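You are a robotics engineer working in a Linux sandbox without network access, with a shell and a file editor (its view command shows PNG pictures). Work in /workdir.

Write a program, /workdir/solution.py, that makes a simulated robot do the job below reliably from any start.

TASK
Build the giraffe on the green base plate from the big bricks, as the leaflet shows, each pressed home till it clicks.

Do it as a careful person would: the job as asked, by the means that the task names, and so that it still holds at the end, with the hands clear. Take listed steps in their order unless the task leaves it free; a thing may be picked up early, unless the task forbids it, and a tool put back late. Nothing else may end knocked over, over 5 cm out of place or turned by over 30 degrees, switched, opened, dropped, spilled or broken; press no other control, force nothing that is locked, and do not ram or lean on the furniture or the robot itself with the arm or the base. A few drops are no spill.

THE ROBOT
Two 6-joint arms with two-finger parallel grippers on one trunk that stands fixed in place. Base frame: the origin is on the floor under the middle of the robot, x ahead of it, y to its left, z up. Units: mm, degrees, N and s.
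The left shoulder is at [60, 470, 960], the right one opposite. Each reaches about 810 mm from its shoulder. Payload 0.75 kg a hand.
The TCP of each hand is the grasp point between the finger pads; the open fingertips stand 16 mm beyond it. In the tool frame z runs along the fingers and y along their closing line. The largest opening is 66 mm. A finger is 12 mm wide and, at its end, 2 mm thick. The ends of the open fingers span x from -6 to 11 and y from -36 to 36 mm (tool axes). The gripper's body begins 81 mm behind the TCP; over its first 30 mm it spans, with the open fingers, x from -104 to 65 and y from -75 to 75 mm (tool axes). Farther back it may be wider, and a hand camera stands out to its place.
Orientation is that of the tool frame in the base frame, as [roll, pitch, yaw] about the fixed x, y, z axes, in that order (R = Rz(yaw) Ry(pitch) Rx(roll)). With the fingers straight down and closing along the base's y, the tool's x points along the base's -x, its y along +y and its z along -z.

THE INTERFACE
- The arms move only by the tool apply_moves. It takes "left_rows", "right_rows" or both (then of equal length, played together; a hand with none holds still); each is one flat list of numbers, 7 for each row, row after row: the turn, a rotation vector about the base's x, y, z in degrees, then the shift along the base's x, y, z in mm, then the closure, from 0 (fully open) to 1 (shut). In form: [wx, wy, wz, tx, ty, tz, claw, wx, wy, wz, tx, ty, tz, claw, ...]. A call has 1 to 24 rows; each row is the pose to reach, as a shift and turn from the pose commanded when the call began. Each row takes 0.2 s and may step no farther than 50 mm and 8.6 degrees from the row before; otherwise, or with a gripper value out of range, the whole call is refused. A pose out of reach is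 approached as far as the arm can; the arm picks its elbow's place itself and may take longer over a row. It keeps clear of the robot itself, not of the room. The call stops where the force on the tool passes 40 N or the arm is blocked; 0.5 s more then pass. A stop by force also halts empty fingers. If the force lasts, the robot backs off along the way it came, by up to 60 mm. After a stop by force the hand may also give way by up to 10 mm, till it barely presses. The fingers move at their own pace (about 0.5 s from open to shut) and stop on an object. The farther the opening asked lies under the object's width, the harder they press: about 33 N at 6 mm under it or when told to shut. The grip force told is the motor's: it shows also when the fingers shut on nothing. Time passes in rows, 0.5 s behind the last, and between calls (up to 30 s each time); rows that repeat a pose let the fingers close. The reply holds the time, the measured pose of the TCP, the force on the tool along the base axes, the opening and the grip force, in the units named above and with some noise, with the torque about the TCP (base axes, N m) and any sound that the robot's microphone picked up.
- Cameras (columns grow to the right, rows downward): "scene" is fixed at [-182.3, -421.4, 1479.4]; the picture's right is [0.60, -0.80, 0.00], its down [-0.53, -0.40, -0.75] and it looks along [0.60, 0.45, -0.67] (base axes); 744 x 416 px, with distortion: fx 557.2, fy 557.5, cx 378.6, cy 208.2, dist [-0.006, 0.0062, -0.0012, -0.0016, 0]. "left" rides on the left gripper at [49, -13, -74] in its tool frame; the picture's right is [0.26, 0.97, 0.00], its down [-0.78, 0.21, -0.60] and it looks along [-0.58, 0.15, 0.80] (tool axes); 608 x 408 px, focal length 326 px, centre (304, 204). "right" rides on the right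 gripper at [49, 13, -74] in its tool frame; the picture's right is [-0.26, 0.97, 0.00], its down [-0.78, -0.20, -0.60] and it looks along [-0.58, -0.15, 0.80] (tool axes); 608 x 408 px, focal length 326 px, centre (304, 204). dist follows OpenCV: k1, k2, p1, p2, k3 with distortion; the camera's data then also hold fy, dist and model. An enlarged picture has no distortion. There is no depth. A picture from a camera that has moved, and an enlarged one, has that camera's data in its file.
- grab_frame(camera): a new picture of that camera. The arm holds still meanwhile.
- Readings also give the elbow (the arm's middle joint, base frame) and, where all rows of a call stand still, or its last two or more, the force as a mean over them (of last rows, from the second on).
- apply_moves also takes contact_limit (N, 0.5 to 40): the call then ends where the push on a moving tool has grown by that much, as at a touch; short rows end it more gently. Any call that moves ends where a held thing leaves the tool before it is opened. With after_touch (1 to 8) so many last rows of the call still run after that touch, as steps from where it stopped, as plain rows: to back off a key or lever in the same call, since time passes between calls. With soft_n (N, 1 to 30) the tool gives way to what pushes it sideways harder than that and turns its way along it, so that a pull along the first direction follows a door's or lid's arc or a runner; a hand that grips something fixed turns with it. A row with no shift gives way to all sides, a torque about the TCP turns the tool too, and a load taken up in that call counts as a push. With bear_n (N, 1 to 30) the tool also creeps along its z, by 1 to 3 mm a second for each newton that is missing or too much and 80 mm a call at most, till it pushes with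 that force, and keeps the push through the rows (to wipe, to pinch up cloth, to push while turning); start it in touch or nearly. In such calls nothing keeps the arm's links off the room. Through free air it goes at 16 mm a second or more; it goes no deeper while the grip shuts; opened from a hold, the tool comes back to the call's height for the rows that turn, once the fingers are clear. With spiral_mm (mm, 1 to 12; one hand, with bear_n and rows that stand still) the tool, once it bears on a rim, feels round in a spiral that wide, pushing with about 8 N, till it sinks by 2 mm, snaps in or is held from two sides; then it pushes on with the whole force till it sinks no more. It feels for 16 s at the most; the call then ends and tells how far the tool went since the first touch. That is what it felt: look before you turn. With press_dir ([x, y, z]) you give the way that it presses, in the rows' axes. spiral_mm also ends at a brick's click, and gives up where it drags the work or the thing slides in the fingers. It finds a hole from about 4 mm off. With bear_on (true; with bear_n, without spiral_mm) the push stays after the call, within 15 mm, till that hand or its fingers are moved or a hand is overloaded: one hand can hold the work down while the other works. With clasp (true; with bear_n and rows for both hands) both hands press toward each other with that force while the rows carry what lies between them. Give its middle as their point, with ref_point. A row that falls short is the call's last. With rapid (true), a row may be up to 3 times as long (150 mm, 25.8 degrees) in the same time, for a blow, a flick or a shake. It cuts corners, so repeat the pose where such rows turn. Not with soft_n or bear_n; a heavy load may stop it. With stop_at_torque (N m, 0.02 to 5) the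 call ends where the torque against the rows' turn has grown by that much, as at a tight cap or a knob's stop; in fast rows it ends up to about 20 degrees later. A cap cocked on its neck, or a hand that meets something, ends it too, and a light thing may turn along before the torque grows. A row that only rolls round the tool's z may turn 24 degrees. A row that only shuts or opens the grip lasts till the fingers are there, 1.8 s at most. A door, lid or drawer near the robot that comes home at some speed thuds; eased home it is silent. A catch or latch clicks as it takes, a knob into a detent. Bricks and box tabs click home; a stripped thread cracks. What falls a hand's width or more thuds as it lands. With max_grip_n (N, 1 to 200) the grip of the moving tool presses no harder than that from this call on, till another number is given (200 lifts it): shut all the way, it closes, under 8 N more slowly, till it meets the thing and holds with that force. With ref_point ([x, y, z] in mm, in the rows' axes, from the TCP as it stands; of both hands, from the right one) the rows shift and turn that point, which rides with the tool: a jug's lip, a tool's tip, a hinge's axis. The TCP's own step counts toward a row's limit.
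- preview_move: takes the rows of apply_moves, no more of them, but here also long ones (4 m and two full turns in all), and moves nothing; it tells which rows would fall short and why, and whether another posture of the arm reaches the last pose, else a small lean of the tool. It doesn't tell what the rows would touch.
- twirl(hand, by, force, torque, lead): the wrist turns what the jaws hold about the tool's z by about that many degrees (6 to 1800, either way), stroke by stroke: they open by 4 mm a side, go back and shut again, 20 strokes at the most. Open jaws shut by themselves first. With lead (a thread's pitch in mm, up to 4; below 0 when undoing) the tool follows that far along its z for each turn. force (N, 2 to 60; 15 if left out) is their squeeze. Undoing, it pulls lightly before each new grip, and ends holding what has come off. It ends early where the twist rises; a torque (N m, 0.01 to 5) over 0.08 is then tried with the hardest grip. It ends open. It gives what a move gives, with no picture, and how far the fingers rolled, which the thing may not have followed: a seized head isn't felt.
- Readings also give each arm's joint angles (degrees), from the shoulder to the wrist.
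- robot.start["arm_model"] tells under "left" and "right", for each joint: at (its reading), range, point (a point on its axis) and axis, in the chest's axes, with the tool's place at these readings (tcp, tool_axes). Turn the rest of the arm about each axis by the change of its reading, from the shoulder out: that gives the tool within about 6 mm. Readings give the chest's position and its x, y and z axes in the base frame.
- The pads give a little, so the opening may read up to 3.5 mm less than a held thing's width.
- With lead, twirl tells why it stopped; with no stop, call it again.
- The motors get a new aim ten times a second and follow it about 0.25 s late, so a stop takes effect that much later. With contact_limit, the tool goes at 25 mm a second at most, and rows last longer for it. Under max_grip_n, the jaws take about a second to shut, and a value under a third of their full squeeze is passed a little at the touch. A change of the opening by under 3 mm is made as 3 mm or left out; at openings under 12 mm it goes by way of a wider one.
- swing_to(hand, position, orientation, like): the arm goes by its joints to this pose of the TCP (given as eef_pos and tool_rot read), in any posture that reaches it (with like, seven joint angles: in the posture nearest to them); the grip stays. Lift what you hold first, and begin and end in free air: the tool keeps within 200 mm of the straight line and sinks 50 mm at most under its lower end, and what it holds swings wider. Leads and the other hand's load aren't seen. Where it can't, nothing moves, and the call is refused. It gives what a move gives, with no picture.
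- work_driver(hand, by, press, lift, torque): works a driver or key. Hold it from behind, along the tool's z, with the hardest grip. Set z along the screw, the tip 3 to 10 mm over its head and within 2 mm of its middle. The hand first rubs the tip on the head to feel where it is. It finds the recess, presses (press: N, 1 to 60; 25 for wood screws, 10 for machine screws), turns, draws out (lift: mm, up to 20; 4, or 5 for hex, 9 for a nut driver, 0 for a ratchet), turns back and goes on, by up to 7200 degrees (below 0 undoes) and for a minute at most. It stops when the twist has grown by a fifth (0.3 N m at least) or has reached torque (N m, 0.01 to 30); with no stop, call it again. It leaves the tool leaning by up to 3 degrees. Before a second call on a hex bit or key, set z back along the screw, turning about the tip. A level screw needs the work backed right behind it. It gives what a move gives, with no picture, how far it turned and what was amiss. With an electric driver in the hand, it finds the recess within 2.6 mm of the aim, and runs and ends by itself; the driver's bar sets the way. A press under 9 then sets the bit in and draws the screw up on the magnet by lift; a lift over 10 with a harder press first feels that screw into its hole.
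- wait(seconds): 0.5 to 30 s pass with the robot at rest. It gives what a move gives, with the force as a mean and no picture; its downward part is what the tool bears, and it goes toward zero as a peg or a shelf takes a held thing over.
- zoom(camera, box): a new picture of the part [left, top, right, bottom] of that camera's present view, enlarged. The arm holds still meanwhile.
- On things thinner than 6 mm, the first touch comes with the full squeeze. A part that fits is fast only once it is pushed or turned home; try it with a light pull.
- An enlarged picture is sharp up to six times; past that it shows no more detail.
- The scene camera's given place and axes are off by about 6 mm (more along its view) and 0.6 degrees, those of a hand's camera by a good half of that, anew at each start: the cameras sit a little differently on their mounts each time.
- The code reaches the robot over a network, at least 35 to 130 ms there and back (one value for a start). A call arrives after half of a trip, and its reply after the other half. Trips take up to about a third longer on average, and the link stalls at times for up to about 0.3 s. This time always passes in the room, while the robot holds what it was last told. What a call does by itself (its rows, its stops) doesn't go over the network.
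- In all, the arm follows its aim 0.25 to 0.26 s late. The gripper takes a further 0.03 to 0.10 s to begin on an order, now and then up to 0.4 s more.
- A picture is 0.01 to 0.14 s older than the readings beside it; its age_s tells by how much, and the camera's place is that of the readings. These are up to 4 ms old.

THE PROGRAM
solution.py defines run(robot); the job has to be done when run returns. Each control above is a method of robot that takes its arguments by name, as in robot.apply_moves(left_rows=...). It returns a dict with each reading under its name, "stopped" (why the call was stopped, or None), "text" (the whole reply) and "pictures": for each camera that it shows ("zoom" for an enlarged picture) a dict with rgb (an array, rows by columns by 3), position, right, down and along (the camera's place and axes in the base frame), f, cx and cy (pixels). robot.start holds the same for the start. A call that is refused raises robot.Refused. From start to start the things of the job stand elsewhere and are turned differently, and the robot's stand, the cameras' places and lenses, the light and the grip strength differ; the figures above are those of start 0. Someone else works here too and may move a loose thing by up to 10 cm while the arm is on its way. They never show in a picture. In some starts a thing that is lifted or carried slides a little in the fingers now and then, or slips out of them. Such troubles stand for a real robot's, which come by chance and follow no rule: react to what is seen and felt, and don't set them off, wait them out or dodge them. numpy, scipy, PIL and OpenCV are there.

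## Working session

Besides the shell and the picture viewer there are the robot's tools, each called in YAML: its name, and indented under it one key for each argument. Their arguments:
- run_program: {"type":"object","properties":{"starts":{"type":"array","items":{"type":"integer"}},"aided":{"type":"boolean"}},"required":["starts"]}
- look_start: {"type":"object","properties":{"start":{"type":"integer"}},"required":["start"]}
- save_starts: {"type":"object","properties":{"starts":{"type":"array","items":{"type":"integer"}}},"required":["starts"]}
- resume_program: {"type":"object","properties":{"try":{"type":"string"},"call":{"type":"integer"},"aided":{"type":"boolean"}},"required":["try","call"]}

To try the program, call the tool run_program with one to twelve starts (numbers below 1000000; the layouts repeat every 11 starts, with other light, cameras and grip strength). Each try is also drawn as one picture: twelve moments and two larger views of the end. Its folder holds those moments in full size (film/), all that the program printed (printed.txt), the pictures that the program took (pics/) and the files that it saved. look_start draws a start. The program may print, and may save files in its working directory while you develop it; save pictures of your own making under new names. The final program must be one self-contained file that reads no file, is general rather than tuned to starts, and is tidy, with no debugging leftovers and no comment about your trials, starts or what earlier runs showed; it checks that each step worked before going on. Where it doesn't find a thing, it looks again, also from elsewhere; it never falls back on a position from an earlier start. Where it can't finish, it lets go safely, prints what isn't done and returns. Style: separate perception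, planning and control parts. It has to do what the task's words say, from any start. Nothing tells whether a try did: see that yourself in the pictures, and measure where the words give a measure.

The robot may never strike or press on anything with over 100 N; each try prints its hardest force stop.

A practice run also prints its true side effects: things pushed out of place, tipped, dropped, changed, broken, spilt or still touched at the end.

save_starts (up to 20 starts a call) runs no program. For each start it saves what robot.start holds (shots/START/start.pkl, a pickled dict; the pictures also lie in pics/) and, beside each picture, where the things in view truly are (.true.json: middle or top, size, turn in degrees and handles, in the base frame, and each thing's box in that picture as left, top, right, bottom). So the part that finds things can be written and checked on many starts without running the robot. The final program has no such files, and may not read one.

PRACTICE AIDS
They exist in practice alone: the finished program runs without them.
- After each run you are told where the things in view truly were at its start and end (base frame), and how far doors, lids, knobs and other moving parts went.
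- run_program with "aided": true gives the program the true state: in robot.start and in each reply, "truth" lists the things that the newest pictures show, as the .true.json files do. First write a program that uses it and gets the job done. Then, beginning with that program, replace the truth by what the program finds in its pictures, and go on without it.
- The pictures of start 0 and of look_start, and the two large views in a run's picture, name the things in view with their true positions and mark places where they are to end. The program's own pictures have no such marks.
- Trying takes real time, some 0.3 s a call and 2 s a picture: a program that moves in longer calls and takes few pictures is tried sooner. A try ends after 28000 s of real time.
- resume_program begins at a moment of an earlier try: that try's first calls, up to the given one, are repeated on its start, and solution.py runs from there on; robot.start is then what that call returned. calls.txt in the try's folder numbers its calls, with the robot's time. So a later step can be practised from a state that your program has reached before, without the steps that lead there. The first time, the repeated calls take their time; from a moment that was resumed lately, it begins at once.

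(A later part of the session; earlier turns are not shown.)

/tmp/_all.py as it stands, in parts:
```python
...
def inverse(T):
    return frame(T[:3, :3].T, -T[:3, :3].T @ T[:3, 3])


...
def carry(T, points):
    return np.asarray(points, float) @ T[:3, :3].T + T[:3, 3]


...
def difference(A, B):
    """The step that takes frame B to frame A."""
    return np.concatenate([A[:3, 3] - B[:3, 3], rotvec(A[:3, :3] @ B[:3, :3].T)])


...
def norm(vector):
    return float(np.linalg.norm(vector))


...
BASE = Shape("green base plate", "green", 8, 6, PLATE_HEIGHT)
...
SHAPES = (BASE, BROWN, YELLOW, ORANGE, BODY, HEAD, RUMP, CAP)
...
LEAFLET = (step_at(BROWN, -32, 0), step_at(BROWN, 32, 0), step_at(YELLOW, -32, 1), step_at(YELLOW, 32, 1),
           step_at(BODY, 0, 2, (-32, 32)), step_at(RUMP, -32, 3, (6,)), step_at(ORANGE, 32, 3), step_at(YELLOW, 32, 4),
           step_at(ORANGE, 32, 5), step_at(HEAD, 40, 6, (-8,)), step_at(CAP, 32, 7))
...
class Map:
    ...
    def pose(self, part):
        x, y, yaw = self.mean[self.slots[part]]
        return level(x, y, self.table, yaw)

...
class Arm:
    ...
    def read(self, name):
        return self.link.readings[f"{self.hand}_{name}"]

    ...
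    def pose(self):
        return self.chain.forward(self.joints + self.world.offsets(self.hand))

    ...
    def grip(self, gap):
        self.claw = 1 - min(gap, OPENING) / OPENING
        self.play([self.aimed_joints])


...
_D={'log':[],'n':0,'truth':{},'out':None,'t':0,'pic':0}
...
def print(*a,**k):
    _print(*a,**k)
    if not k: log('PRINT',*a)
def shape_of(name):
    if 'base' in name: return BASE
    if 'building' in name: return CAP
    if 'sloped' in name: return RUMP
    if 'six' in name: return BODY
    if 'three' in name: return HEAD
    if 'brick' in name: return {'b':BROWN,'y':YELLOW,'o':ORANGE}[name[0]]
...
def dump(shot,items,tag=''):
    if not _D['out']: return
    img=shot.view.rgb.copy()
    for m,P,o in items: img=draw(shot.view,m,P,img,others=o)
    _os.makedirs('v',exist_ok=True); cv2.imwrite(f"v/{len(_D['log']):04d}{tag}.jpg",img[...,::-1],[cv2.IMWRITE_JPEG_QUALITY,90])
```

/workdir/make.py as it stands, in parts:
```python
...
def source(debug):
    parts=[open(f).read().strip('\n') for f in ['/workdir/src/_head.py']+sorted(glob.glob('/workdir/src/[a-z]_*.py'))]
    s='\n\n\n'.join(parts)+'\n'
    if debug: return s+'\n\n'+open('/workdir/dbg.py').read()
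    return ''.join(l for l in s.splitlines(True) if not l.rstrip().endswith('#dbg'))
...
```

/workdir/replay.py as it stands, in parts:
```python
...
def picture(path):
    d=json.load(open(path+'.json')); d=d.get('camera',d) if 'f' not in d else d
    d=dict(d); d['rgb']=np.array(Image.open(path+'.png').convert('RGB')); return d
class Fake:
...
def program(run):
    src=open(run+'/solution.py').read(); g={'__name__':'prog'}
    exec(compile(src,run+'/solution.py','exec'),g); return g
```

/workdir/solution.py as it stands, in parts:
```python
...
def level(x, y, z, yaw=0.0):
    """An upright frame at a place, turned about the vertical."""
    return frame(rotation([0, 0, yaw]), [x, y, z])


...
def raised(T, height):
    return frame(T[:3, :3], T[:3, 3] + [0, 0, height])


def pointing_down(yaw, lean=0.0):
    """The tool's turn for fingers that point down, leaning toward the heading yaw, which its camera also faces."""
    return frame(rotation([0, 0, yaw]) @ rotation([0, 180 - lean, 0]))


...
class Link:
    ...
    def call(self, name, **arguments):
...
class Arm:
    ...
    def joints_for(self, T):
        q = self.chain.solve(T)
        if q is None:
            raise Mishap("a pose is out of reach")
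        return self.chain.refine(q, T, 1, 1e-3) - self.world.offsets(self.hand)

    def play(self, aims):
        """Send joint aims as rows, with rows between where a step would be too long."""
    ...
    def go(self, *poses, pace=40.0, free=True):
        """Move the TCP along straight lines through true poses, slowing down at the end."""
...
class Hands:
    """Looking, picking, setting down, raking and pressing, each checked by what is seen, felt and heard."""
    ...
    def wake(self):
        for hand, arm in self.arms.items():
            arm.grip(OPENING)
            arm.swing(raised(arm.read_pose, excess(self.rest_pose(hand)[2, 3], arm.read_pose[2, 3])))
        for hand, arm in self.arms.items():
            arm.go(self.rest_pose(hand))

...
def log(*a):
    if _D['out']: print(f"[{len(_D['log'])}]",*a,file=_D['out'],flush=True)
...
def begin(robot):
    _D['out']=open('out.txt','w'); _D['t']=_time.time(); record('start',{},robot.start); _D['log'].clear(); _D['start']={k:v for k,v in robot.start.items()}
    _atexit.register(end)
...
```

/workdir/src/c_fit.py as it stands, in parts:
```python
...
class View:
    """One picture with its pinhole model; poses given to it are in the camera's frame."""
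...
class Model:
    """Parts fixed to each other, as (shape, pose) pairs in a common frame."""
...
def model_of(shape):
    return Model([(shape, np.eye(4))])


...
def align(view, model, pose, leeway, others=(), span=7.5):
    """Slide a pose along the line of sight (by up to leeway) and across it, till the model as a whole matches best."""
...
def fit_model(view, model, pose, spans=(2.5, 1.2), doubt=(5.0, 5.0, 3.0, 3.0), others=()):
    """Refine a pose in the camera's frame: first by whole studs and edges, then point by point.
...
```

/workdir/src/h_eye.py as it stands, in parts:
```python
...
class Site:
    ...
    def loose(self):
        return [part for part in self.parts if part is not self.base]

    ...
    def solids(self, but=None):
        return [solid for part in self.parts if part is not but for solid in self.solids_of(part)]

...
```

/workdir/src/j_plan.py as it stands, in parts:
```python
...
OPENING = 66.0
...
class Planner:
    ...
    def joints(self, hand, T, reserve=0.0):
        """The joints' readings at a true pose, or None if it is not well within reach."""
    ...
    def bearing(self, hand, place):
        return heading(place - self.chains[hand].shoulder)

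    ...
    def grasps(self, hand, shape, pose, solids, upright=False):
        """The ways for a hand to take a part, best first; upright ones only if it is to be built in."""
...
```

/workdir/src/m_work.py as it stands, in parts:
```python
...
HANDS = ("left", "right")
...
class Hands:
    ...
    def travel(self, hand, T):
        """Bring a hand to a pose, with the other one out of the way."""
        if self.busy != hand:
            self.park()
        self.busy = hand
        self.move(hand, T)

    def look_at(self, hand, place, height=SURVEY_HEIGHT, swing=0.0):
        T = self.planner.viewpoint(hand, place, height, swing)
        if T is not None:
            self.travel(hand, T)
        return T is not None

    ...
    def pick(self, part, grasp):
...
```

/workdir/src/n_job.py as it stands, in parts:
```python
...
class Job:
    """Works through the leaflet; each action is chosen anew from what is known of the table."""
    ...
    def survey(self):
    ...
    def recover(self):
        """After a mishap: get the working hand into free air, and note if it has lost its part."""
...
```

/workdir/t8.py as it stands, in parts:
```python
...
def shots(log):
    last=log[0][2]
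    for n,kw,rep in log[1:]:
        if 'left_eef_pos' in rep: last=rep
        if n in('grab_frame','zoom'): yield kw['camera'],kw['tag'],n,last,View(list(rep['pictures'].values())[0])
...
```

```bash
cd /workdir && cat > t26.py <<'E'
import glob,pickle,numpy as np,replay,make,sys,re
exec(make.source(True))
def offs(d):
    v=View(replay.picture(d['pic'])); v.blocked=np.unpackbits(d['blocked']).reshape(v.blocked.shape).astype(bool)
    step=LEAFLET[d['count']]; M=Model([(BASE,np.eye(4))]+[(s.shape,s.slot) for s in LEAFLET[:d['count']]])
    held=fit_model(v,model_of(step.shape),d['held'],(1.5,),(3,3,3,3)).pose
    oth=[(step.shape,held)]; out=[]
    g=align(v,M,d['pre'],0.0,oth)
    for t in (3,0.1,0.04):
        b=fit_model(v,M,g,doubt=(5,5,t,3),others=oth)
        out+=[*difference(inverse(b.pose@step.slot)@held,np.eye(4))[:3]]
        if t==3: tl=difference(inverse(b.pose)@d['pre'],np.eye(4))[3:5]
    return out+[*tl]
first=[]
for f in sorted(glob.glob('/tmp/ins_*.pkl')):
    D=[d for d in pickle.load(open(f,'rb')) if d['kind']=='sight' and d['base'] is not None]
    caught={int(m) for m in re.findall(r'\[(\d+)\]   CAUGHT',open(D[0]['run']+'/out.txt').read())}
    last=-1; k=0
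    for d in D:
        k=k+1 if d['count']==last else 0
        if d['count']!=last and d['count'] not in(4,9): first.append(offs(d)[-2:])
        last=d['count']
        if d['count'] in(4,9) and (d['n'] in caught or (k<4 and d['count']==9 and f[-6:-4] in('25','31','32'))): print(f[-6:-4],d['n'],d['count'],int(d['n'] in caught),np.array(offs(d)))
first=np.array(first); print(first.mean(0),first.std(0),np.abs(first).max(0))
E
python t26.py
```

```text
22 250 4 1 [-0.08  0.17  3.27 -0.03  0.14  3.26 -0.02  0.14  3.26 -0.03 -0.08]
22 459 9 1 [ 0.08  0.02  3.06  0.1   0.03  3.08  0.12  0.05  3.11  0.03 -0.08]
23 261 4 1 [ 0.    0.39  3.08  0.2   0.04  3.01  0.21  0.03  3.01 -0.37 -0.23]
23 486 9 1 [ 0.07 -0.16  3.29  0.06 -0.12  3.27  0.05 -0.05  3.27  0.15  0.06]
24 266 4 1 [-0.03 -0.06  3.37  0.07 -0.11  3.35  0.08 -0.12  3.35 -0.06 -0.16]
25 280 4 1 [ 0.29  0.08  3.02  0.07 -0.05  3.03  0.05 -0.06  3.03 -0.17  0.37]
25 529 9 0 [-0.6  -2.04 27.57 -0.54 -1.61 27.48 -0.53 -1.47 27.44  0.28 -0.04]
25 542 9 0 [-1.77 -5.46  3.   -0.12  0.19  3.63 -0.08  0.19  3.61  2.76 -0.83]
25 554 9 0 [ 1.02 -2.52  4.29 -0.21 -1.41  3.12 -0.23 -0.49  3.19  1.04  0.59]
25 561 9 0 [ 0.82 -3.22  4.77  0.06 -0.91  4.09  0.08 -0.9   4.08  1.1   0.36]
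26 239 4 1 [-0.24  0.06  3.24 -0.06  0.12  3.26 -0.05  0.12  3.26  0.08 -0.31]
28 232 4 1 [-0.03  0.15  3.06  0.12  0.03  3.02  0.13  0.03  3.02 -0.12 -0.17]
28 542 9 1 [-0.    0.04  3.    0.53  2.34 -0.9   0.55  2.42 -1.16  1.39  0.13]
29 281 4 1 [ 0.21 -0.16  2.74  0.06 -0.27  2.74  0.05 -0.28  2.74 -0.14  0.25]
31 286 4 1 [ 0.27  0.18  3.28  0.1   0.14  3.27  0.08  0.14  3.27 -0.05  0.29]
31 489 9 0 [ 0.35 -1.76 27.54  0.16 -1.11 27.32  0.01 -0.87 27.36  0.41  0.18]
31 502 9 0 [ 0.15 -0.56  3.65  0.15 -0.28  3.4   0.16 -0.26  3.37  0.18 -0.03]
31 515 9 0 [ 0.44 -1.17  4.45  0.36 -0.32  3.67  0.42 -0.3   3.67  0.47 -0.04]
31 522 9 0 [-0.4  -0.9   3.79  0.36 -0.51  3.55  0.43 -0.5   3.55  0.22 -0.47]
32 266 4 1 [-0.19  0.26  3.32  0.05  0.1   3.26  0.07  0.09  3.25 -0.18 -0.33]
32 441 9 0 [-0.15  2.4  26.54  0.37  2.98 26.71  0.4   3.08 26.78  0.31 -0.23]
32 448 9 0 [-0.2  -0.66  4.02  0.28 -0.29  4.04  0.32 -0.27  4.03  0.2  -0.28]
32 459 9 0 [-0.06 -0.57  3.16  0.35 -0.15  3.23  0.38 -0.11  3.23  0.23 -0.23]
32 465 9 0 [-0.01 -0.65  3.31  0.27 -0.31  3.36  0.29 -0.29  3.37  0.18 -0.16]
[-0.03  0.  ] [0.16 0.14] [0.42 0.42]
```

```bash
cd /workdir && awk '/SEAT yellow 2x3/{f=1} /BUILT yellow 2x3/{f=0} f' runs/020_start28/out.txt | grep "  off \|base 0\|landed" | cut -c1-120 | head -40; awk '/SEAT yellow 2x3/{f=1} /BUILT yellow 2x3/{f=0} f' runs/020_start28/out.txt | grep "   at\|landed" | head -24
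```

```text
[445]   base 0.81 s 0.5 [398.51 199.64   5.49]
[445]   off [ 2.43 -0.49 26.48 -0.64  0.07  0.53]
[450]    landed [-0.92 -0.55 -0.68  0.41 -0.44 -0.  ] [1.5, -0.7, 4.9]
[451]   base 0.81 s 0.8 [398.76 198.65   5.71]
[451]   off [-1.11  0.3   4.39 -0.22 -0.51 -0.17]
[455]    landed [ 2.26 -1.52  0.62 -0.14 -0.8   0.23] [0.0, 0.6, 0.7]
[456]   base 0.77 s 1.7 [398.74 197.18   6.22]
[456]   off [ 2.46 -1.08  5.07 -0.94 -0.72 -0.01]
[462]    landed [ 0.21  0.09  0.05 -0.02  0.22  0.14] [-3.8, 1.3, 5.2]
[463]   base 0.75 s 1.3 [399.18 195.64   6.28]
[463]   off [ 0.13  0.18  4.33 -0.16  0.09  0.04]
[465]   base 0.77 s 0.4 [398.93 196.35   6.09]
[465]   off [ 0.05 -1.3   4.3   0.46  0.05  0.13]
[472]    landed [-0.11 -0.48 -0.01 -0.12  0.32  0.03] [-2.8, 2.2, 7.1]
[473]   base 0.76 s 0.3 [399.02 195.87   6.15]
[473]   off [-0.1   0.4   4.22 -0.03  0.24 -0.07]
[475]   base 0.77 s 0.2 [399.07 195.77   6.15]
[475]   off [-0.03  0.54  4.13  0.31  0.19 -0.14]
[482]    landed [-0.36  1.   -0.36  0.21  0.21 -0.05] [-2.1, 0.9, 3.1]
[483]   base 0.81 s 0.2 [398.67 195.86   6.15]
[483]   off [ 0.07  0.77  3.98  0.23  0.21 -0.07]
[485]   base 0.79 s 0.1 [398.73 195.97   6.14]
[485]   off [ 0.06  0.87  4.01  0.39  0.25 -0.04]
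[492]    landed [ 0.81 -0.26 -0.43 -0.06 -0.04 -0.28] [-2.3, 2.0, 7.3]
[493]   base 0.79 s 0.1 [398.7  195.75   6.13]
[493]   off [ 0.6  -0.33  4.06 -0.53  0.23 -0.25]
[495]   base 0.78 s 0.2 [398.8  195.59   6.19]
[495]   off [ 0.57 -0.2   4.22 -0.48  0.32 -0.05]
[502]    landed [ 0.17 -0.25 -0.11  0.26 -0.25 -0.24] [-3.4, 3.3, 5.3]
[503]   base 0.75 s 0.5 [398.75 194.77   6.34]
[503]   off [ 0.44  0.23  4.38 -0.05 -0.26 -0.38]
[505]   base 0.75 s 0.5 [398.92 194.35   6.31]
[505]   off [ 0.31  0.12  4.04 -0.39 -0.23 -0.28]
[512]    landed [ 1.02 -0.56 -0.15  0.25 -0.05 -0.12] [-4.5, 4.9, 6.0]
[513]   base 0.76 s 1.2 [399.12 192.54   6.51]
[513]   off [ 1.22  0.65  3.88  0.14 -0.1  -0.21]
[526]    landed [ 0.86 -1.49 -0.79 -0.47  0.04  0.13] [-3.1, 1.7, 4.5]
[527]   base 0.69 s 1.6 [399.28 191.14   6.31]
[527]   off [ 0.87 -0.78  1.69 -1.07  0.23  0.56]
[533]    landed [-1.95  1.32 -2.37  0.68  0.67 -0.07] [-1.3, 2.2, 4.4]
[446]    at [-1.04 -0.57  1.37  0.06 -0.12 -0.3 ] landing [-1.28 -0.4 ]
[447]    at [-0.39 -0.77  1.03  0.35 -0.52 -0.29] landing [-0.58 -0.64]
[448]    at [ 0.49  0.14  0.9   0.61 -0.81  0.21] landing [0.33 0.26]
[449]    at [ 0.06 -0.07  0.6   0.59 -0.71  0.22] landing [-0.05  0.  ]
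[450]    landed [-0.92 -0.55 -0.68  0.41 -0.44 -0.  ] [1.5, -0.7, 4.9]
[453]    at [-2.52 -0.36  1.79  0.09  0.35 -0.09] landing [-2.84 -0.14]
[454]    at [ 0.26  0.09  1.27  0.22 -0.35  0.22] landing [0.04 0.25]
[455]    landed [ 2.26 -1.52  0.62 -0.14 -0.8   0.23] [0.0, 0.6, 0.7]
[458]    at [ 1.36 -2.09  4.52 -0.57 -0.46  0.2 ] landing [ 0.58 -1.54]
[459]    at [ 1.54 -1.32  4.   -0.39 -0.46  0.13] landing [ 0.85 -0.83]
[460]    at [-0.33  0.25  0.12  0.13  0.23  0.12] landing [-0.35  0.26]
[461]    at [-0.23  0.25  0.02  0.13  0.23  0.13] landing [-0.23  0.25]
[462]    landed [ 0.21  0.09  0.05 -0.02  0.22  0.14] [-3.8, 1.3, 5.2]
[467]    at [ 1.05 -0.25  1.89 -0.08 -0.15 -0.14] landing [ 0.71 -0.02]
[468]    at [ 1.02 -0.13  0.47 -0.01 -0.06 -0.14] landing [ 0.94 -0.07]
[469]    at [-1.08 -0.26  0.09 -0.05  0.5  -0.17] landing [-1.09 -0.25]
[470]    at [-0.21 -0.48 -0.01 -0.11  0.32 -0.17] landing [-0.21 -0.48]
[471]    at [-0.21 -0.5  -0.01 -0.15  0.35 -0.16] landing [-0.21 -0.5 ]
[472]    landed [-0.11 -0.48 -0.01 -0.12  0.32  0.03] [-2.8, 2.2, 7.1]
[477]    at [ 1.65 -1.07  3.01 -0.25 -0.35  0.1 ] landing [ 1.13 -0.7 ]
[478]    at [-0.8   0.57  1.95  0.19  0.26  0.13] landing [-1.15  0.82]
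[479]    at [ 0.13 -1.06  1.81 -0.23 -0.01  0.03] landing [-0.19 -0.83]
[480]    at [ 1.12 -1.73  1.55 -0.44 -0.22  0.06] landing [ 0.85 -1.53]
[481]    at [ 0.56 -0.2   1.19 -0.09 -0.12 -0.04] landing [ 0.35 -0.05]
```

```bash
cd /workdir && cat > t27.py <<'E'
import sys,os,pickle,numpy as np,replay
os.makedirs('/tmp/rp',exist_ok=True)
data=[]
run='/workdir/'+sys.argv[1]; g=replay.program(run); R=replay.Fake(run,int(os.environ.get('STOP',700))); os.chdir('/tmp/rp')
A=g['Arm']; old=A.follow; H=g['Hands']; oland=H.land; ctx={}
def land(self,arm,place):
    ctx['place']=place; ctx['hold']=self.site.load.hold; ctx['step']=len(self.site.built)
    try: oland(self,arm,place)
    finally: ctx.clear()
def follow(self,goals,free=True):
    if not ctx: return old(self,goals,free)
    z=lambda: g['difference'](self.pose@ctx['hold'],ctx['place'])[2]-4.4
    d=dict(n=R.n,q0=self.joints,aim0=self.aimed_joints,mid=self.middle.copy(),goal=goals[-1],k=len(goals),z0=z(),step=ctx['step'],hand=self.hand,who=sys._getframe(1).f_code.co_name)
    old(self,goals,free)
    d.update(q1=self.joints,aim1=self.aimed_joints,z1=z()); data.append(d)
H.land=land; A.follow=follow
try: g['run'](R)
except replay.Done: pass
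pickle.dump(data,open('/tmp/trim_%s.pkl'%os.path.basename(run),'wb'))
E
for k in 22 23 24 25 26 28 29 31 32; do echo runs/020_start$k; done | OMP_NUM_THREADS=1 xargs -P 2 -n 1 python t27.py >/dev/null
cat > t28.py <<'E'
import pickle,glob,numpy as np,matplotlib
E
python - <<'E'
import pickle,glob,numpy as np,cv2
np.set_printoptions(precision=2,suppress=True,linewidth=200)
D=[dict(d,run=f[-6:-4]) for f in sorted(glob.glob('/tmp/trim_*.pkl')) for d in pickle.load(open(f,'rb'))]
T=[d for d in D if d['who']=='trim' and d['z0']>0.9 and d['z1']>0.6 and d['step']!=9]
print(len(T))
W=np.full((800,1500,3),255,np.uint8)
cols={r:tuple(int(x) for x in np.random.RandomState(i+3).randint(0,220,3)) for i,r in enumerate(sorted({d['run'] for d in T}))}
for i,j in enumerate((3,4,5)):
    for row in (0,1):
        ox,oy=250+500*i,200+400*row
        cv2.line(W,(ox-240,oy),(ox+240,oy),(0,0,0)); cv2.line(W,(ox,oy-190),(ox,oy+190),(0,0,0))
        for t in np.arange(-1,1.01,0.2): cv2.line(W,(int(ox+t*230),oy-3),(int(ox+t*230),oy+3),(0,0,0)); cv2.line(W,(ox-3,int(oy+t*230*(1+row))),(ox+3,int(oy+t*230*(1+row))),(0,0,0))
        if row==0: cv2.line(W,(ox-190,oy+190),(ox+190,oy-190),(180,180,180))
        for d in T:
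            c,a=(d['goal']-d['q0'])[j],(d['q1']-d['q0'])[j]
            y=a if row==0 else 2*(d['aim1']-d['q1'])[j]
            if abs(c)<1 and abs(y)<0.85: cv2.circle(W,(int(ox+c*230),int(oy-y*230)),3,cols[d['run']],-1)
cv2.imwrite('/tmp/m.png',W)
for j in range(3): print(j,np.percentile([(d['q1']-d['q0'])[j] for d in T],[2,10,50,90,98]))
print('dz',np.percentile([d['z1']-d['z0'] for d in D if d['who']=='trim' and d['z0']>1.5],[2,10,25,50,90,98]))
print('after go',np.percentile([d['z1'] for d in D if d['who']=='go' and d['z1']<6 and d['step']!=9],[2,10,25,50,75,90,98]))
print('after sink',np.percentile([d['z1'] for d in D if d['who']=='land' and d['step']!=9],[2,10,25,50,75,90,98]))
E
```

```text
104
0 [-0.1  -0.06 -0.    0.04  0.13]
1 [-0.04 -0.02  0.03  0.17  0.28]
2 [-0.45 -0.24  0.01  0.2   0.45]
dz [-3.58 -2.28 -1.52 -0.73  0.08  0.86]
after go [0.14 0.9  1.97 2.81 4.37 5.15 5.8 ]
after sink [-0.57 -0.11  0.29  1.23  1.6   1.92  2.25]
```

View /tmp/m.png

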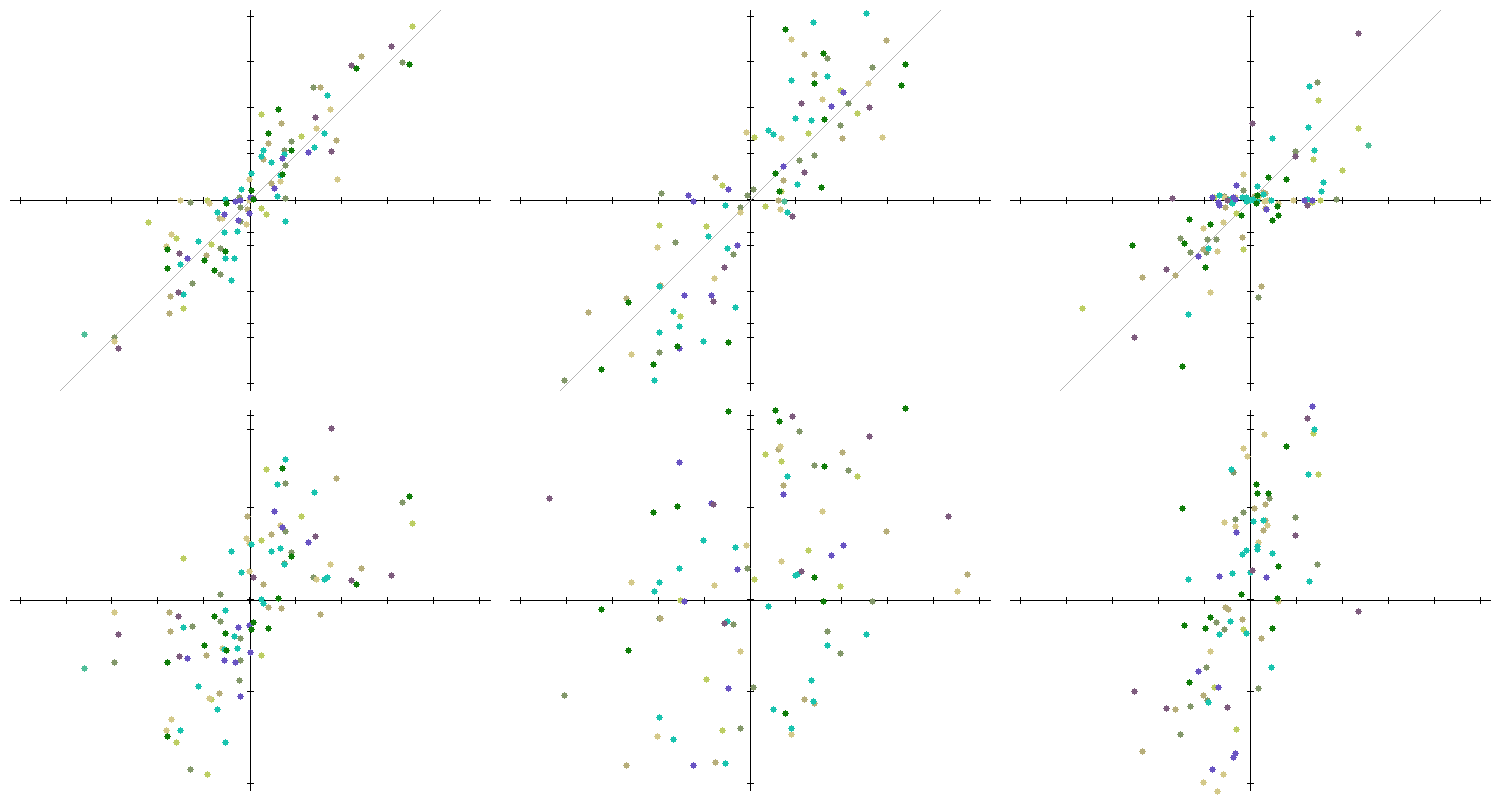

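```bash
cd /workdir && python - <<'E'
import pickle,glob,numpy as np,cv2
np.set_printoptions(precision=2,suppress=True,linewidth=200)
D=[dict(d,run=f[-6:-4]) for f in sorted(glob.glob('/tmp/trim_*.pkl')) for d in pickle.load(open(f,'rb'))]
for d in [d for d in D if d['run'] in('22','31') and d['step'] in (1,2,3)][:44]:
    print(d['run'],d['n'],d['who'].ljust(4),'z %.1f>%.1f'%(d['z0'],d['z1']),'cmd',(d['goal']-d['q0'])[:5],'got',(d['q1']-d['q0'])[:5],'lag',(d['aim1']-d['q1'])[:5])
E
```

```text
22 135 go   z 20.0>2.1 cmd [-0.09  0.97  1.85 -0.21 -3.57] got [-0.26  1.08  1.59 -0.41 -3.71] lag [-0.19 -0.7  -0.3   0.01  0.1 ]
22 136 trim z 2.1>1.5 cmd [0.   0.   0.   0.66 0.22] got [0.01 0.02 0.1  0.6  0.17] lag [-0.19 -0.72 -0.4   0.21  0.37]
22 139 go   z 0.2>11.7 cmd [ 0.49 -0.22 -1.13 -1.4   1.5 ] got [ 0.57  0.08 -2.59 -1.38  2.71] lag [ 0.12 -2.38  0.6  -0.13 -0.88]
22 140 go   z 11.7>0.6 cmd [-0.08  0.28  1.49 -0.02 -1.81] got [-0.2   0.51  1.32 -0.16 -1.79] lag [-0.17 -1.03  0.48  0.03 -0.27]
22 141 trim z 0.6>-0.6 cmd [ 0.    0.    0.    0.47 -0.04] got [-0.1   0.02  0.23  0.72 -0.08] lag [-0.07 -1.04  0.25 -0.09 -0.22]
22 162 go   z 18.5>2.5 cmd [-0.05  1.71  0.29  0.35 -2.65] got [-0.01  1.81 -0.03  0.16 -2.58] lag [-0.26 -0.5  -0.46  0.4  -0.15]
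22 163 land z 2.5>0.9 cmd [0.  0.2 0.  0.  0. ] got [-0.    0.19 -0.01  0.01 -0.4 ] lag [-0.26 -0.44 -0.46  0.39  0.25]
22 164 trim z 0.9>-0.1 cmd [0.   0.   0.   0.08 0.54] got [-0.1   0.13 -0.02  0.32  0.68] lag [-0.16 -0.57 -0.44  0.02  0.1 ]
22 165 trim z -0.1>-0.2 cmd [ 0.    0.    0.    0.02 -0.13] got [ 0.   -0.    0.03  0.   -0.06] lag [-0.16 -0.57 -0.47  0.02 -0.2 ]
22 166 trim z -0.2>-0.2 cmd [ 0.    0.    0.    0.02 -0.13] got [-0.    0.01 -0.02 -0.   -0.01] lag [-0.15 -0.58 -0.45  0.02 -0.24]
22 205 go   z 20.2>4.5 cmd [-0.16  0.95  1.9  -0.07 -3.48] got [-0.21  1.01  1.27 -0.22 -3.31] lag [-0.37 -0.79  0.23  0.11 -0.27]
22 206 trim z 4.5>2.0 cmd [0.   0.   0.   0.27 0.34] got [-0.06  0.03  0.47  0.49  0.62] lag [-0.31 -0.82 -0.24  0.05 -0.07]
22 207 trim z 2.0>1.9 cmd [ 0.    0.    0.   -0.04 -0.81] got [-0.05  0.03 -0.05 -0.03 -0.78] lag [-0.26 -0.85 -0.19 -0.08 -0.21]
22 208 land z 1.9>0.1 cmd [0.   0.12 0.   0.   0.  ] got [-0.07  0.14  0.1   0.    0.08] lag [-0.19 -0.79 -0.29 -0.09 -0.29]
22 209 trim z 0.1>0.3 cmd [ 0.    0.    0.    0.3  -0.16] got [-0.06 -0.02  0.01  0.24 -0.39] lag [-0.13 -0.77 -0.29  0.26  0.05]
22 210 trim z 0.3>0.1 cmd [0.   0.   0.   0.23 0.24] got [-0.04  0.02 -0.01  0.2   0.21] lag [-0.08 -0.78 -0.29  0.23  0.17]
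22 211 trim z 0.1>0.1 cmd [0.   0.   0.   0.14 0.03] got [0. 0. 0. 0. 0.] lag [-0.08 -0.78 -0.29  0.35  0.17]
22 214 go   z -0.1>7.0 cmd [ 0.19 -0.41 -0.79 -0.13  1.29] got [ 0.16 -0.75  0.01 -0.17  0.92] lag [ 0.1  -1.88 -1.32 -0.04  0.52]
22 215 go   z 7.0>2.0 cmd [ 0.03  0.88 -0.69  0.04 -0.28] got [-0.01  0.73 -0.41  0.29 -0.39] lag [ 0.12 -0.46 -1.2  -0.04 -0.  ]
22 216 trim z 2.0>3.3 cmd [ 0.    0.    0.   -0.13 -0.38] got [ 0.02  0.03 -0.34 -0.21  0.03] lag [ 0.1  -0.5  -0.86 -0.05 -0.5 ]
22 217 land z 3.3>0.2 cmd [0.   0.27 0.   0.   0.  ] got [ 0.01  0.36 -0.07  0.   -0.35] lag [ 0.09 -0.63 -0.79 -0.05 -0.15]
22 218 trim z 0.2>0.2 cmd [0.   0.   0.   0.01 0.39] got [-0.    0.03 -0.06 -0.01  0.37] lag [ 0.09 -0.66 -0.73 -0.04  0.19]
31 150 go   z 19.9>1.1 cmd [-0.45  2.28 -0.85  0.06 -1.61] got [-0.72  2.35 -0.8   0.1  -2.02] lag [-0.18 -0.62 -0.91  0.08  0.32]
31 151 trim z 1.1>1.1 cmd [0.   0.   0.   0.69 0.16] got [ 0.01  0.13 -0.26  0.59  0.74] lag [-0.19 -0.75 -0.65  0.22 -0.25]
31 152 trim z 1.1>0.8 cmd [ 0.    0.    0.    0.08 -0.32] got [-0.02  0.03 -0.01  0.29 -0.64] lag [-0.17 -0.79 -0.64 -0.06  0.2 ]
31 153 trim z 0.8>-0.1 cmd [ 0.    0.    0.   -0.16  0.34] got [ 0.01 -0.02  0.23 -0.16  0.35] lag [-0.18 -0.77 -0.88 -0.18  0.28]
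31 154 trim z -0.1>0.0 cmd [ 0.    0.    0.   -0.01 -0.27] got [-0.02  0.05 -0.13 -0.12 -0.4 ] lag [-0.15 -0.82 -0.74 -0.06  0.07]
31 155 trim z 0.0>0.0 cmd [0.   0.   0.   0.17 0.28] got [-0.   -0.02  0.05  0.07  0.42] lag [-0.15 -0.8  -0.79  0.2   0.14]
31 178 go   z 18.7>3.5 cmd [-0.09  0.98  1.34 -0.37 -3.4 ] got [-0.05  1.3   0.41 -0.48 -3.39] lag [-0.29 -0.39 -0.51 -0.05 -0.06]
31 179 trim z 3.5>1.1 cmd [0.   0.   0.   0.01 0.66] got [-0.02  0.02  0.43  0.    0.5 ] lag [-0.28 -0.41 -0.94 -0.05  0.45]
31 180 trim z 1.1>-0.3 cmd [ 0.    0.    0.    0.06 -0.24] got [-0.02  0.16 -0.05 -0.   -0.19] lag [-0.26 -0.57 -0.9   0.21 -0.07]
31 181 trim z -0.3>-0.4 cmd [ 0.    0.    0.    0.1  -0.03] got [-0.01  0.02 -0.01 -0.   -0.01] lag [-0.25 -0.59 -0.88  0.27 -0.05]
31 182 trim z -0.4>-0.5 cmd [ 0.    0.    0.    0.13 -0.02] got [-0.01  0.04 -0.06 -0.    0.02] lag [-0.25 -0.62 -0.83  0.29 -0.08]
31 227 go   z 20.2>5.3 cmd [ 0.16  1.27  1.22 -0.31 -3.3 ] got [ 0.02  1.27  0.54 -0.42 -2.88] lag [ 0.42 -0.58 -0.04 -0.06 -0.38]
31 228 trim z 5.3>1.9 cmd [0.   0.   0.   0.46 0.13] got [0.03 0.07 0.57 0.57 0.04] lag [ 0.38 -0.65 -0.62  0.03  0.39]
31 229 trim z 1.9>1.8 cmd [ 0.    0.    0.   -0.2  -0.53] got [-0.02 -0.    0.02 -0.26 -0.44] lag [ 0.41 -0.64 -0.64 -0.1  -0.11]
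31 230 land z 1.8>1.6 cmd [0.   0.11 0.   0.   0.  ] got [ 0.02 -0.03  0.1  -0.02 -0.48] lag [ 0.39 -0.44 -0.74 -0.08  0.37]
31 231 land z 1.6>1.4 cmd [0.   0.09 0.   0.   0.  ] got [ 0.01  0.03 -0.01 -0.01  0.01] lag [ 0.38 -0.45 -0.73 -0.07  0.36]
31 232 trim z 1.4>-0.2 cmd [0.   0.   0.   0.07 0.27] got [0.03 0.16 0.02 0.01 0.68] lag [ 0.35 -0.61 -0.75  0.19 -0.12]
31 233 trim z -0.2>-0.2 cmd [ 0.    0.    0.   -0.02 -0.45] got [-0.    0.02 -0.05  0.19 -0.72] lag [ 0.35 -0.63 -0.7   0.    0.14]
31 234 trim z -0.2>-0.9 cmd [ 0.    0.    0.   -0.2   0.32] got [ 0.04  0.02  0.11 -0.28 -0.01] lag [ 0.31 -0.65 -0.81 -0.05  0.55]
```

```bash
cd /workdir && cat > exp.py <<'E'
import sys,make
open('/workdir/solution.py','w').write(make.source(True)+'\n'+open(sys.argv[1]).read())
E
cat > x_settle.py <<'E'
def run(robot):
    begin(robot)
    H=Hands(robot); H.wake(); arm=H.arms['left']
    T=level(430,150,900)@pointing_down(-20)
    arm.go(raised(T,20))
    def watch(tag,goal):
        qs=[arm.joints]
        for _ in range(4):
            arm.link.call('wait',seconds=0.5); qs.append(arm.joints)
        arm.play([arm.aimed_joints]*2); qs.append(arm.joints)
        log(tag,'lag',arm.aimed_joints-qs[-1])
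        log(np.array(qs)-goal)
    for k in range(2):
        arm.go(raised(T,20)); arm.go(T,pace=4); watch('go',arm.joints_for(T))
        for ch in ([0,0,0,0.3,0.3,0],[0,0,0,-0.2,-0.2,0],[0,0.2,0,0,0,0]):
            g=arm.joints+ch; arm.follow([g]); watch('trim %s'%ch,g)
E
python exp.py x_settle.py
```

```text
(no output)
```

run_program:
  starts: [22]

```text
start 22: the program ran to its end; ended at 67 s after 57 calls; force stops 0; side effects: none; picture: runs/021_start22/film.png
truly, at the start (base frame, mm): green base plate middle [291.0, 4.0, 735.0], turned 171.0 degrees; brown two-by-two brick middle [409.0, 267.0, 742.0], turned -54.0 degrees; brown two-by-two brick middle [429.0, -48.0, 742.0], turned -115.0 degrees; yellow two-by-two brick middle [512.0, -45.0, 742.0], turned 98.0 degrees; yellow two-by-two brick middle [293.0, 111.0, 742.0], turned -122.0 degrees; yellow two-by-six brick middle [506.0, 256.0, 742.0], turned 76.0 degrees; orange two-by-two sloped brick middle [286.0, -103.0, 742.0], turned -68.0 degrees; orange two-by-two brick middle [411.0, 152.0, 742.0], turned -65.0 degrees; yellow two-by-two brick middle [491.0, -198.0, 742.0], turned 54.0 degrees; orange two-by-two brick middle [312.0, -170.0, 742.0], turned 69.0 degrees; yellow two-by-three brick middle [419.0, 31.0, 742.0], turned -167.0 degrees; brown two-by-two building plate middle [253.0, 265.0, 735.0], turned 81.0 degrees; electric cross screwdriver middle [368.0, 389.0, 889.0], turned 0.0 degrees; way bar (green end pushed in: it drives in; red: o middle [368.0, 384.0, 838.0], slid to 5.0 (shut -5.0, open 5.0); cross screwdriver middle [451.0, 390.0, 831.0], turned 0.0 degrees; electric cross screwdriver shaft middle [368.0, 390.0, 785.0], turned to -0.0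 degrees (shut 0.0, open 360.0)
truly, at the end (base frame, mm): green base plate middle [291.0, 4.0, 735.0], turned 171.0 degrees; brown two-by-two brick middle [409.0, 267.0, 742.0], turned -54.0 degrees; brown two-by-two brick middle [429.0, -48.0, 742.0], turned -115.0 degrees; yellow two-by-two brick middle [512.0, -45.0, 742.0], turned 98.0 degrees; yellow two-by-two brick middle [293.0, 111.0, 742.0], turned -122.0 degrees; yellow two-by-six brick middle [506.0, 256.0, 742.0], turned 76.0 degrees; orange two-by-two sloped brick middle [286.0, -103.0, 742.0], turned -68.0 degrees; orange two-by-two brick middle [411.0, 152.0, 742.0], turned -65.0 degrees; yellow two-by-two brick middle [491.0, -198.0, 742.0], turned 54.0 degrees; orange two-by-two brick middle [312.0, -170.0, 742.0], turned 69.0 degrees; yellow two-by-three brick middle [419.0, 31.0, 742.0], turned -167.0 degrees; brown two-by-two building plate middle [253.0, 265.0, 735.0], turned 81.0 degrees; leaflet middle [668.0, 126.0, 863.0], turned -94.0 degrees; cross screwdriver middle [451.0, 390.0, 831.0], turned 0.0 degrees; electric cross screwdriver middle [368.0, 389.0, 889.0], turned 0.0 degrees; way bar (green end pushed in: it drives in; red: o middle [368.0, 384.0, 838.0], slid to 5.0 (shut -5.0, open 5.0)
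truly, parts that move: way bar (green end pushed in: it drives in; red: o slides from -5 (shut) to 5 (open) mm: 5 at the start, 5 to 5 on the way, 5 at the end; electric cross screwdriver shaft turns from 0 (shut) to 360 (open) degrees: -0 at the start, -0 to -0 on the way, -0 at the end
```

```bash
cd /workdir && sed 's/^\[[0-9]*\] //' runs/021_start22/out.txt | head -60
```

```text
go lag [-0.3  -0.7   0.16  0.02 -0.42 -0.1 ]
[[ 0.09  0.19 -0.81  0.09  0.19  0.03]
 [ 0.08  0.22 -0.79  0.1   0.22  0.02]
 [ 0.08  0.23 -0.75  0.1   0.16  0.02]
 [ 0.07  0.23 -0.71  0.09  0.17  0.02]
 [ 0.06  0.27 -0.72  0.11  0.18  0.01]
 [ 0.04  0.28 -0.68  0.1   0.2   0.  ]]
trim [0, 0, 0, 0.3, 0.3, 0] lag [-0.26 -0.72 -0.17  0.07 -0.03 -0.13]
[[-0.02  0.01  0.22  0.07  0.05 -0.01]
 [-0.01  0.02  0.23  0.03  0.06 -0.  ]
 [-0.02  0.05  0.23  0.04  0.08 -0.01]
 [-0.03  0.04  0.25  0.06  0.09  0.03]
 [-0.04  0.05  0.26  0.05  0.08  0.03]
 [-0.04  0.02  0.33  0.05  0.11  0.03]]
trim [0, 0, 0, -0.2, -0.2, 0] lag [-0.24 -0.8  -0.1  -0.12 -0.38 -0.11]
[[ 0.02  0.02 -0.04 -0.02  0.1  -0.01]
 [ 0.01  0.04 -0.05 -0.05  0.1  -0.01]
 [ 0.01  0.04 -0.05 -0.05  0.1  -0.01]
 [ 0.    0.07 -0.07 -0.05  0.11 -0.01]
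 [-0.01  0.08 -0.07 -0.06  0.1  -0.02]
 [-0.01  0.08 -0.07 -0.06  0.1  -0.02]]
trim [0, 0.2, 0, 0, 0, 0] lag [-0.19 -0.79 -0.   -0.01 -0.35 -0.1 ]
[[-0.02  0.2  -0.01 -0.1  -0.05  0.  ]
 [-0.03  0.22 -0.04 -0.1  -0.04 -0.  ]
 [-0.04  0.24 -0.05 -0.1  -0.05 -0.  ]
 [-0.05  0.24 -0.05 -0.11 -0.05 -0.01]
 [-0.05  0.25 -0.05 -0.11 -0.06 -0.01]
 [-0.06  0.27 -0.09 -0.11 -0.03 -0.01]]
go lag [ 0.17 -0.6   0.17  0.22 -0.59 -0.02]
[[-0.02 -0.13 -0.4  -0.12  0.2  -0.09]
 [-0.02 -0.1  -0.38 -0.11  0.22 -0.1 ]
 [-0.01 -0.1  -0.35 -0.1   0.22 -0.09]
 [-0.01 -0.07 -0.34 -0.1   0.15 -0.09]
 [-0.   -0.05 -0.33 -0.08  0.18 -0.09]
 [ 0.01 -0.04 -0.31 -0.1   0.17 -0.08]]
trim [0, 0, 0, 0.3, 0.3, 0] lag [ 0.12 -0.62 -0.02  0.1  -0.14 -0.04]
[[ 0.   -0.03  0.09  0.07 -0.05 -0.  ]
 [ 0.   -0.01  0.1   0.09  0.03 -0.01]
 [-0.   -0.    0.12  0.09  0.03 -0.01]
 [ 0.02  0.02  0.14  0.11  0.06  0.  ]
 [ 0.03  0.03  0.15  0.12  0.05  0.  ]
 [ 0.05  0.02  0.19  0.08  0.02  0.02]]
trim [0, 0, 0, -0.2, -0.2, 0] lag [ 0.11 -0.74 -0.05 -0.11 -0.31  0.03]
[[-0.01  0.05 -0.03 -0.01 -0.11 -0.02]
 [-0.    0.06  0.   -0.03 -0.12 -0.07]
 [-0.    0.08  0.01 -0.03 -0.13 -0.07]
 [-0.    0.07  0.03 -0.03 -0.13 -0.07]
 [ 0.01  0.1   0.04 -0.03 -0.16 -0.06]
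 [ 0.01  0.12  0.04 -0.01 -0.14 -0.07]]
trim [0, 0.2, 0, 0, 0, 0] lag [ 0.09 -0.47 -0.24 -0.   -0.25 -0.  ]
[[-0.02 -0.11  0.01 -0.1  -0.08  0.01]
 [-0.01 -0.1   0.05 -0.1  -0.08  0.01]
 [-0.01 -0.09  0.07 -0.1  -0.09  0.01]
 [ 0.01 -0.14  0.17 -0.09 -0.1   0.02]
 [ 0.02 -0.11  0.16 -0.11 -0.07  0.03]
 [ 0.02 -0.11  0.18 -0.11 -0.06  0.03]]
real time 46 cpu 1
```

```bash
cd /workdir && grep -h -A1 "heard: click" runs/019_*/out.txt runs/020_*/out.txt | grep -o "push [0-9]*" | sort | uniq -c; cat > x_drop.py <<'E'
def run(robot):
    begin(robot)
    job=Job(robot); job.survey(); H=job.hands; W=job.world; site=job.site; P=job.planner
    rs=np.random.RandomState(int(abs(W.pose(site.base)[0,3]))); shots=[]
    order=[site.loose[i] for i in rs.permutation(len(site.loose))]
    for k,part in enumerate(order):
        try:
            if part not in site.parts: continue
            pose=W.pose(part)
            G=[g for h in HANDS for g in P.grasps(h,part.shape,pose,site.solids(but=part)) if g.key[-1]==0]
            if not G: continue
            g=min(G,key=lambda g:g.cost); H.pick(part,g)
            if not site.load: continue
            arm=H.arms[g.hand]; spot=pose[:3,3].copy()
            if k%4==1: spot=carry(W.pose(site.base),[rs.uniform(-60,60),rs.uniform(-45,45),0])
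            b=P.bearing(g.hand,spot); lean=rs.uniform(35,62)
            T=level(spot[0],spot[1],W.table+rs.uniform(95,130))@pointing_down(b+rs.uniform(-20,20),lean)@level(0,0,0,rs.choice([0,0,60,-60,90]))
            if P.joints(g.hand,T) is None: T=level(spot[0],spot[1],W.table+110)@pointing_down(b,40)
            H.travel(g.hand,T); arm.grip(OPENING); site.load=None
            for height,swing in ((200,0),(150,40)):
                if H.look_at(g.hand,spot,height,swing):
                    shot=H.eyes[g.hand].shot(); n=len(_D['log'])
                    tr=[t for t in _D['truth'] if shape_of(t['name']) is part.shape]
                    if not tr: continue
                    t=min(tr,key=lambda t:norm(spot[:2]-t['centre'][:2]))
                    c=np.array(t['centre'])+[0,0,-5]; r=part.shape.radius+12
                    z=H.eyes[g.hand].shot(carry(inverse(shot.camera),c+r*np.array(list(itertools.product((-1,1),(-1,1),(-.5,.5))))))
                    shots.append(dict(n=n,nz=len(_D['log']),shape=SHAPES.index(part.shape),truth=t,all=_D['truth'],camera=shot.camera,table=W.table,base=W.pose(site.base),blocked=np.packbits(shot.view.blocked),zblocked=np.packbits(z.view.blocked)))
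                    log('DROPPED',t)
        except Mishap as m:
            log('mishap',m); job.recover(); site.load=None
    _pickle.dump(shots,open('shots.pkl','wb'))
E
python exp.py x_drop.py
```

```text
     35 push 10
      6 push 12
     14 push 15
      3 push 16
     19 push 20
      1 push 22
     10 push 24
      8 push 5
     11 push 8
```

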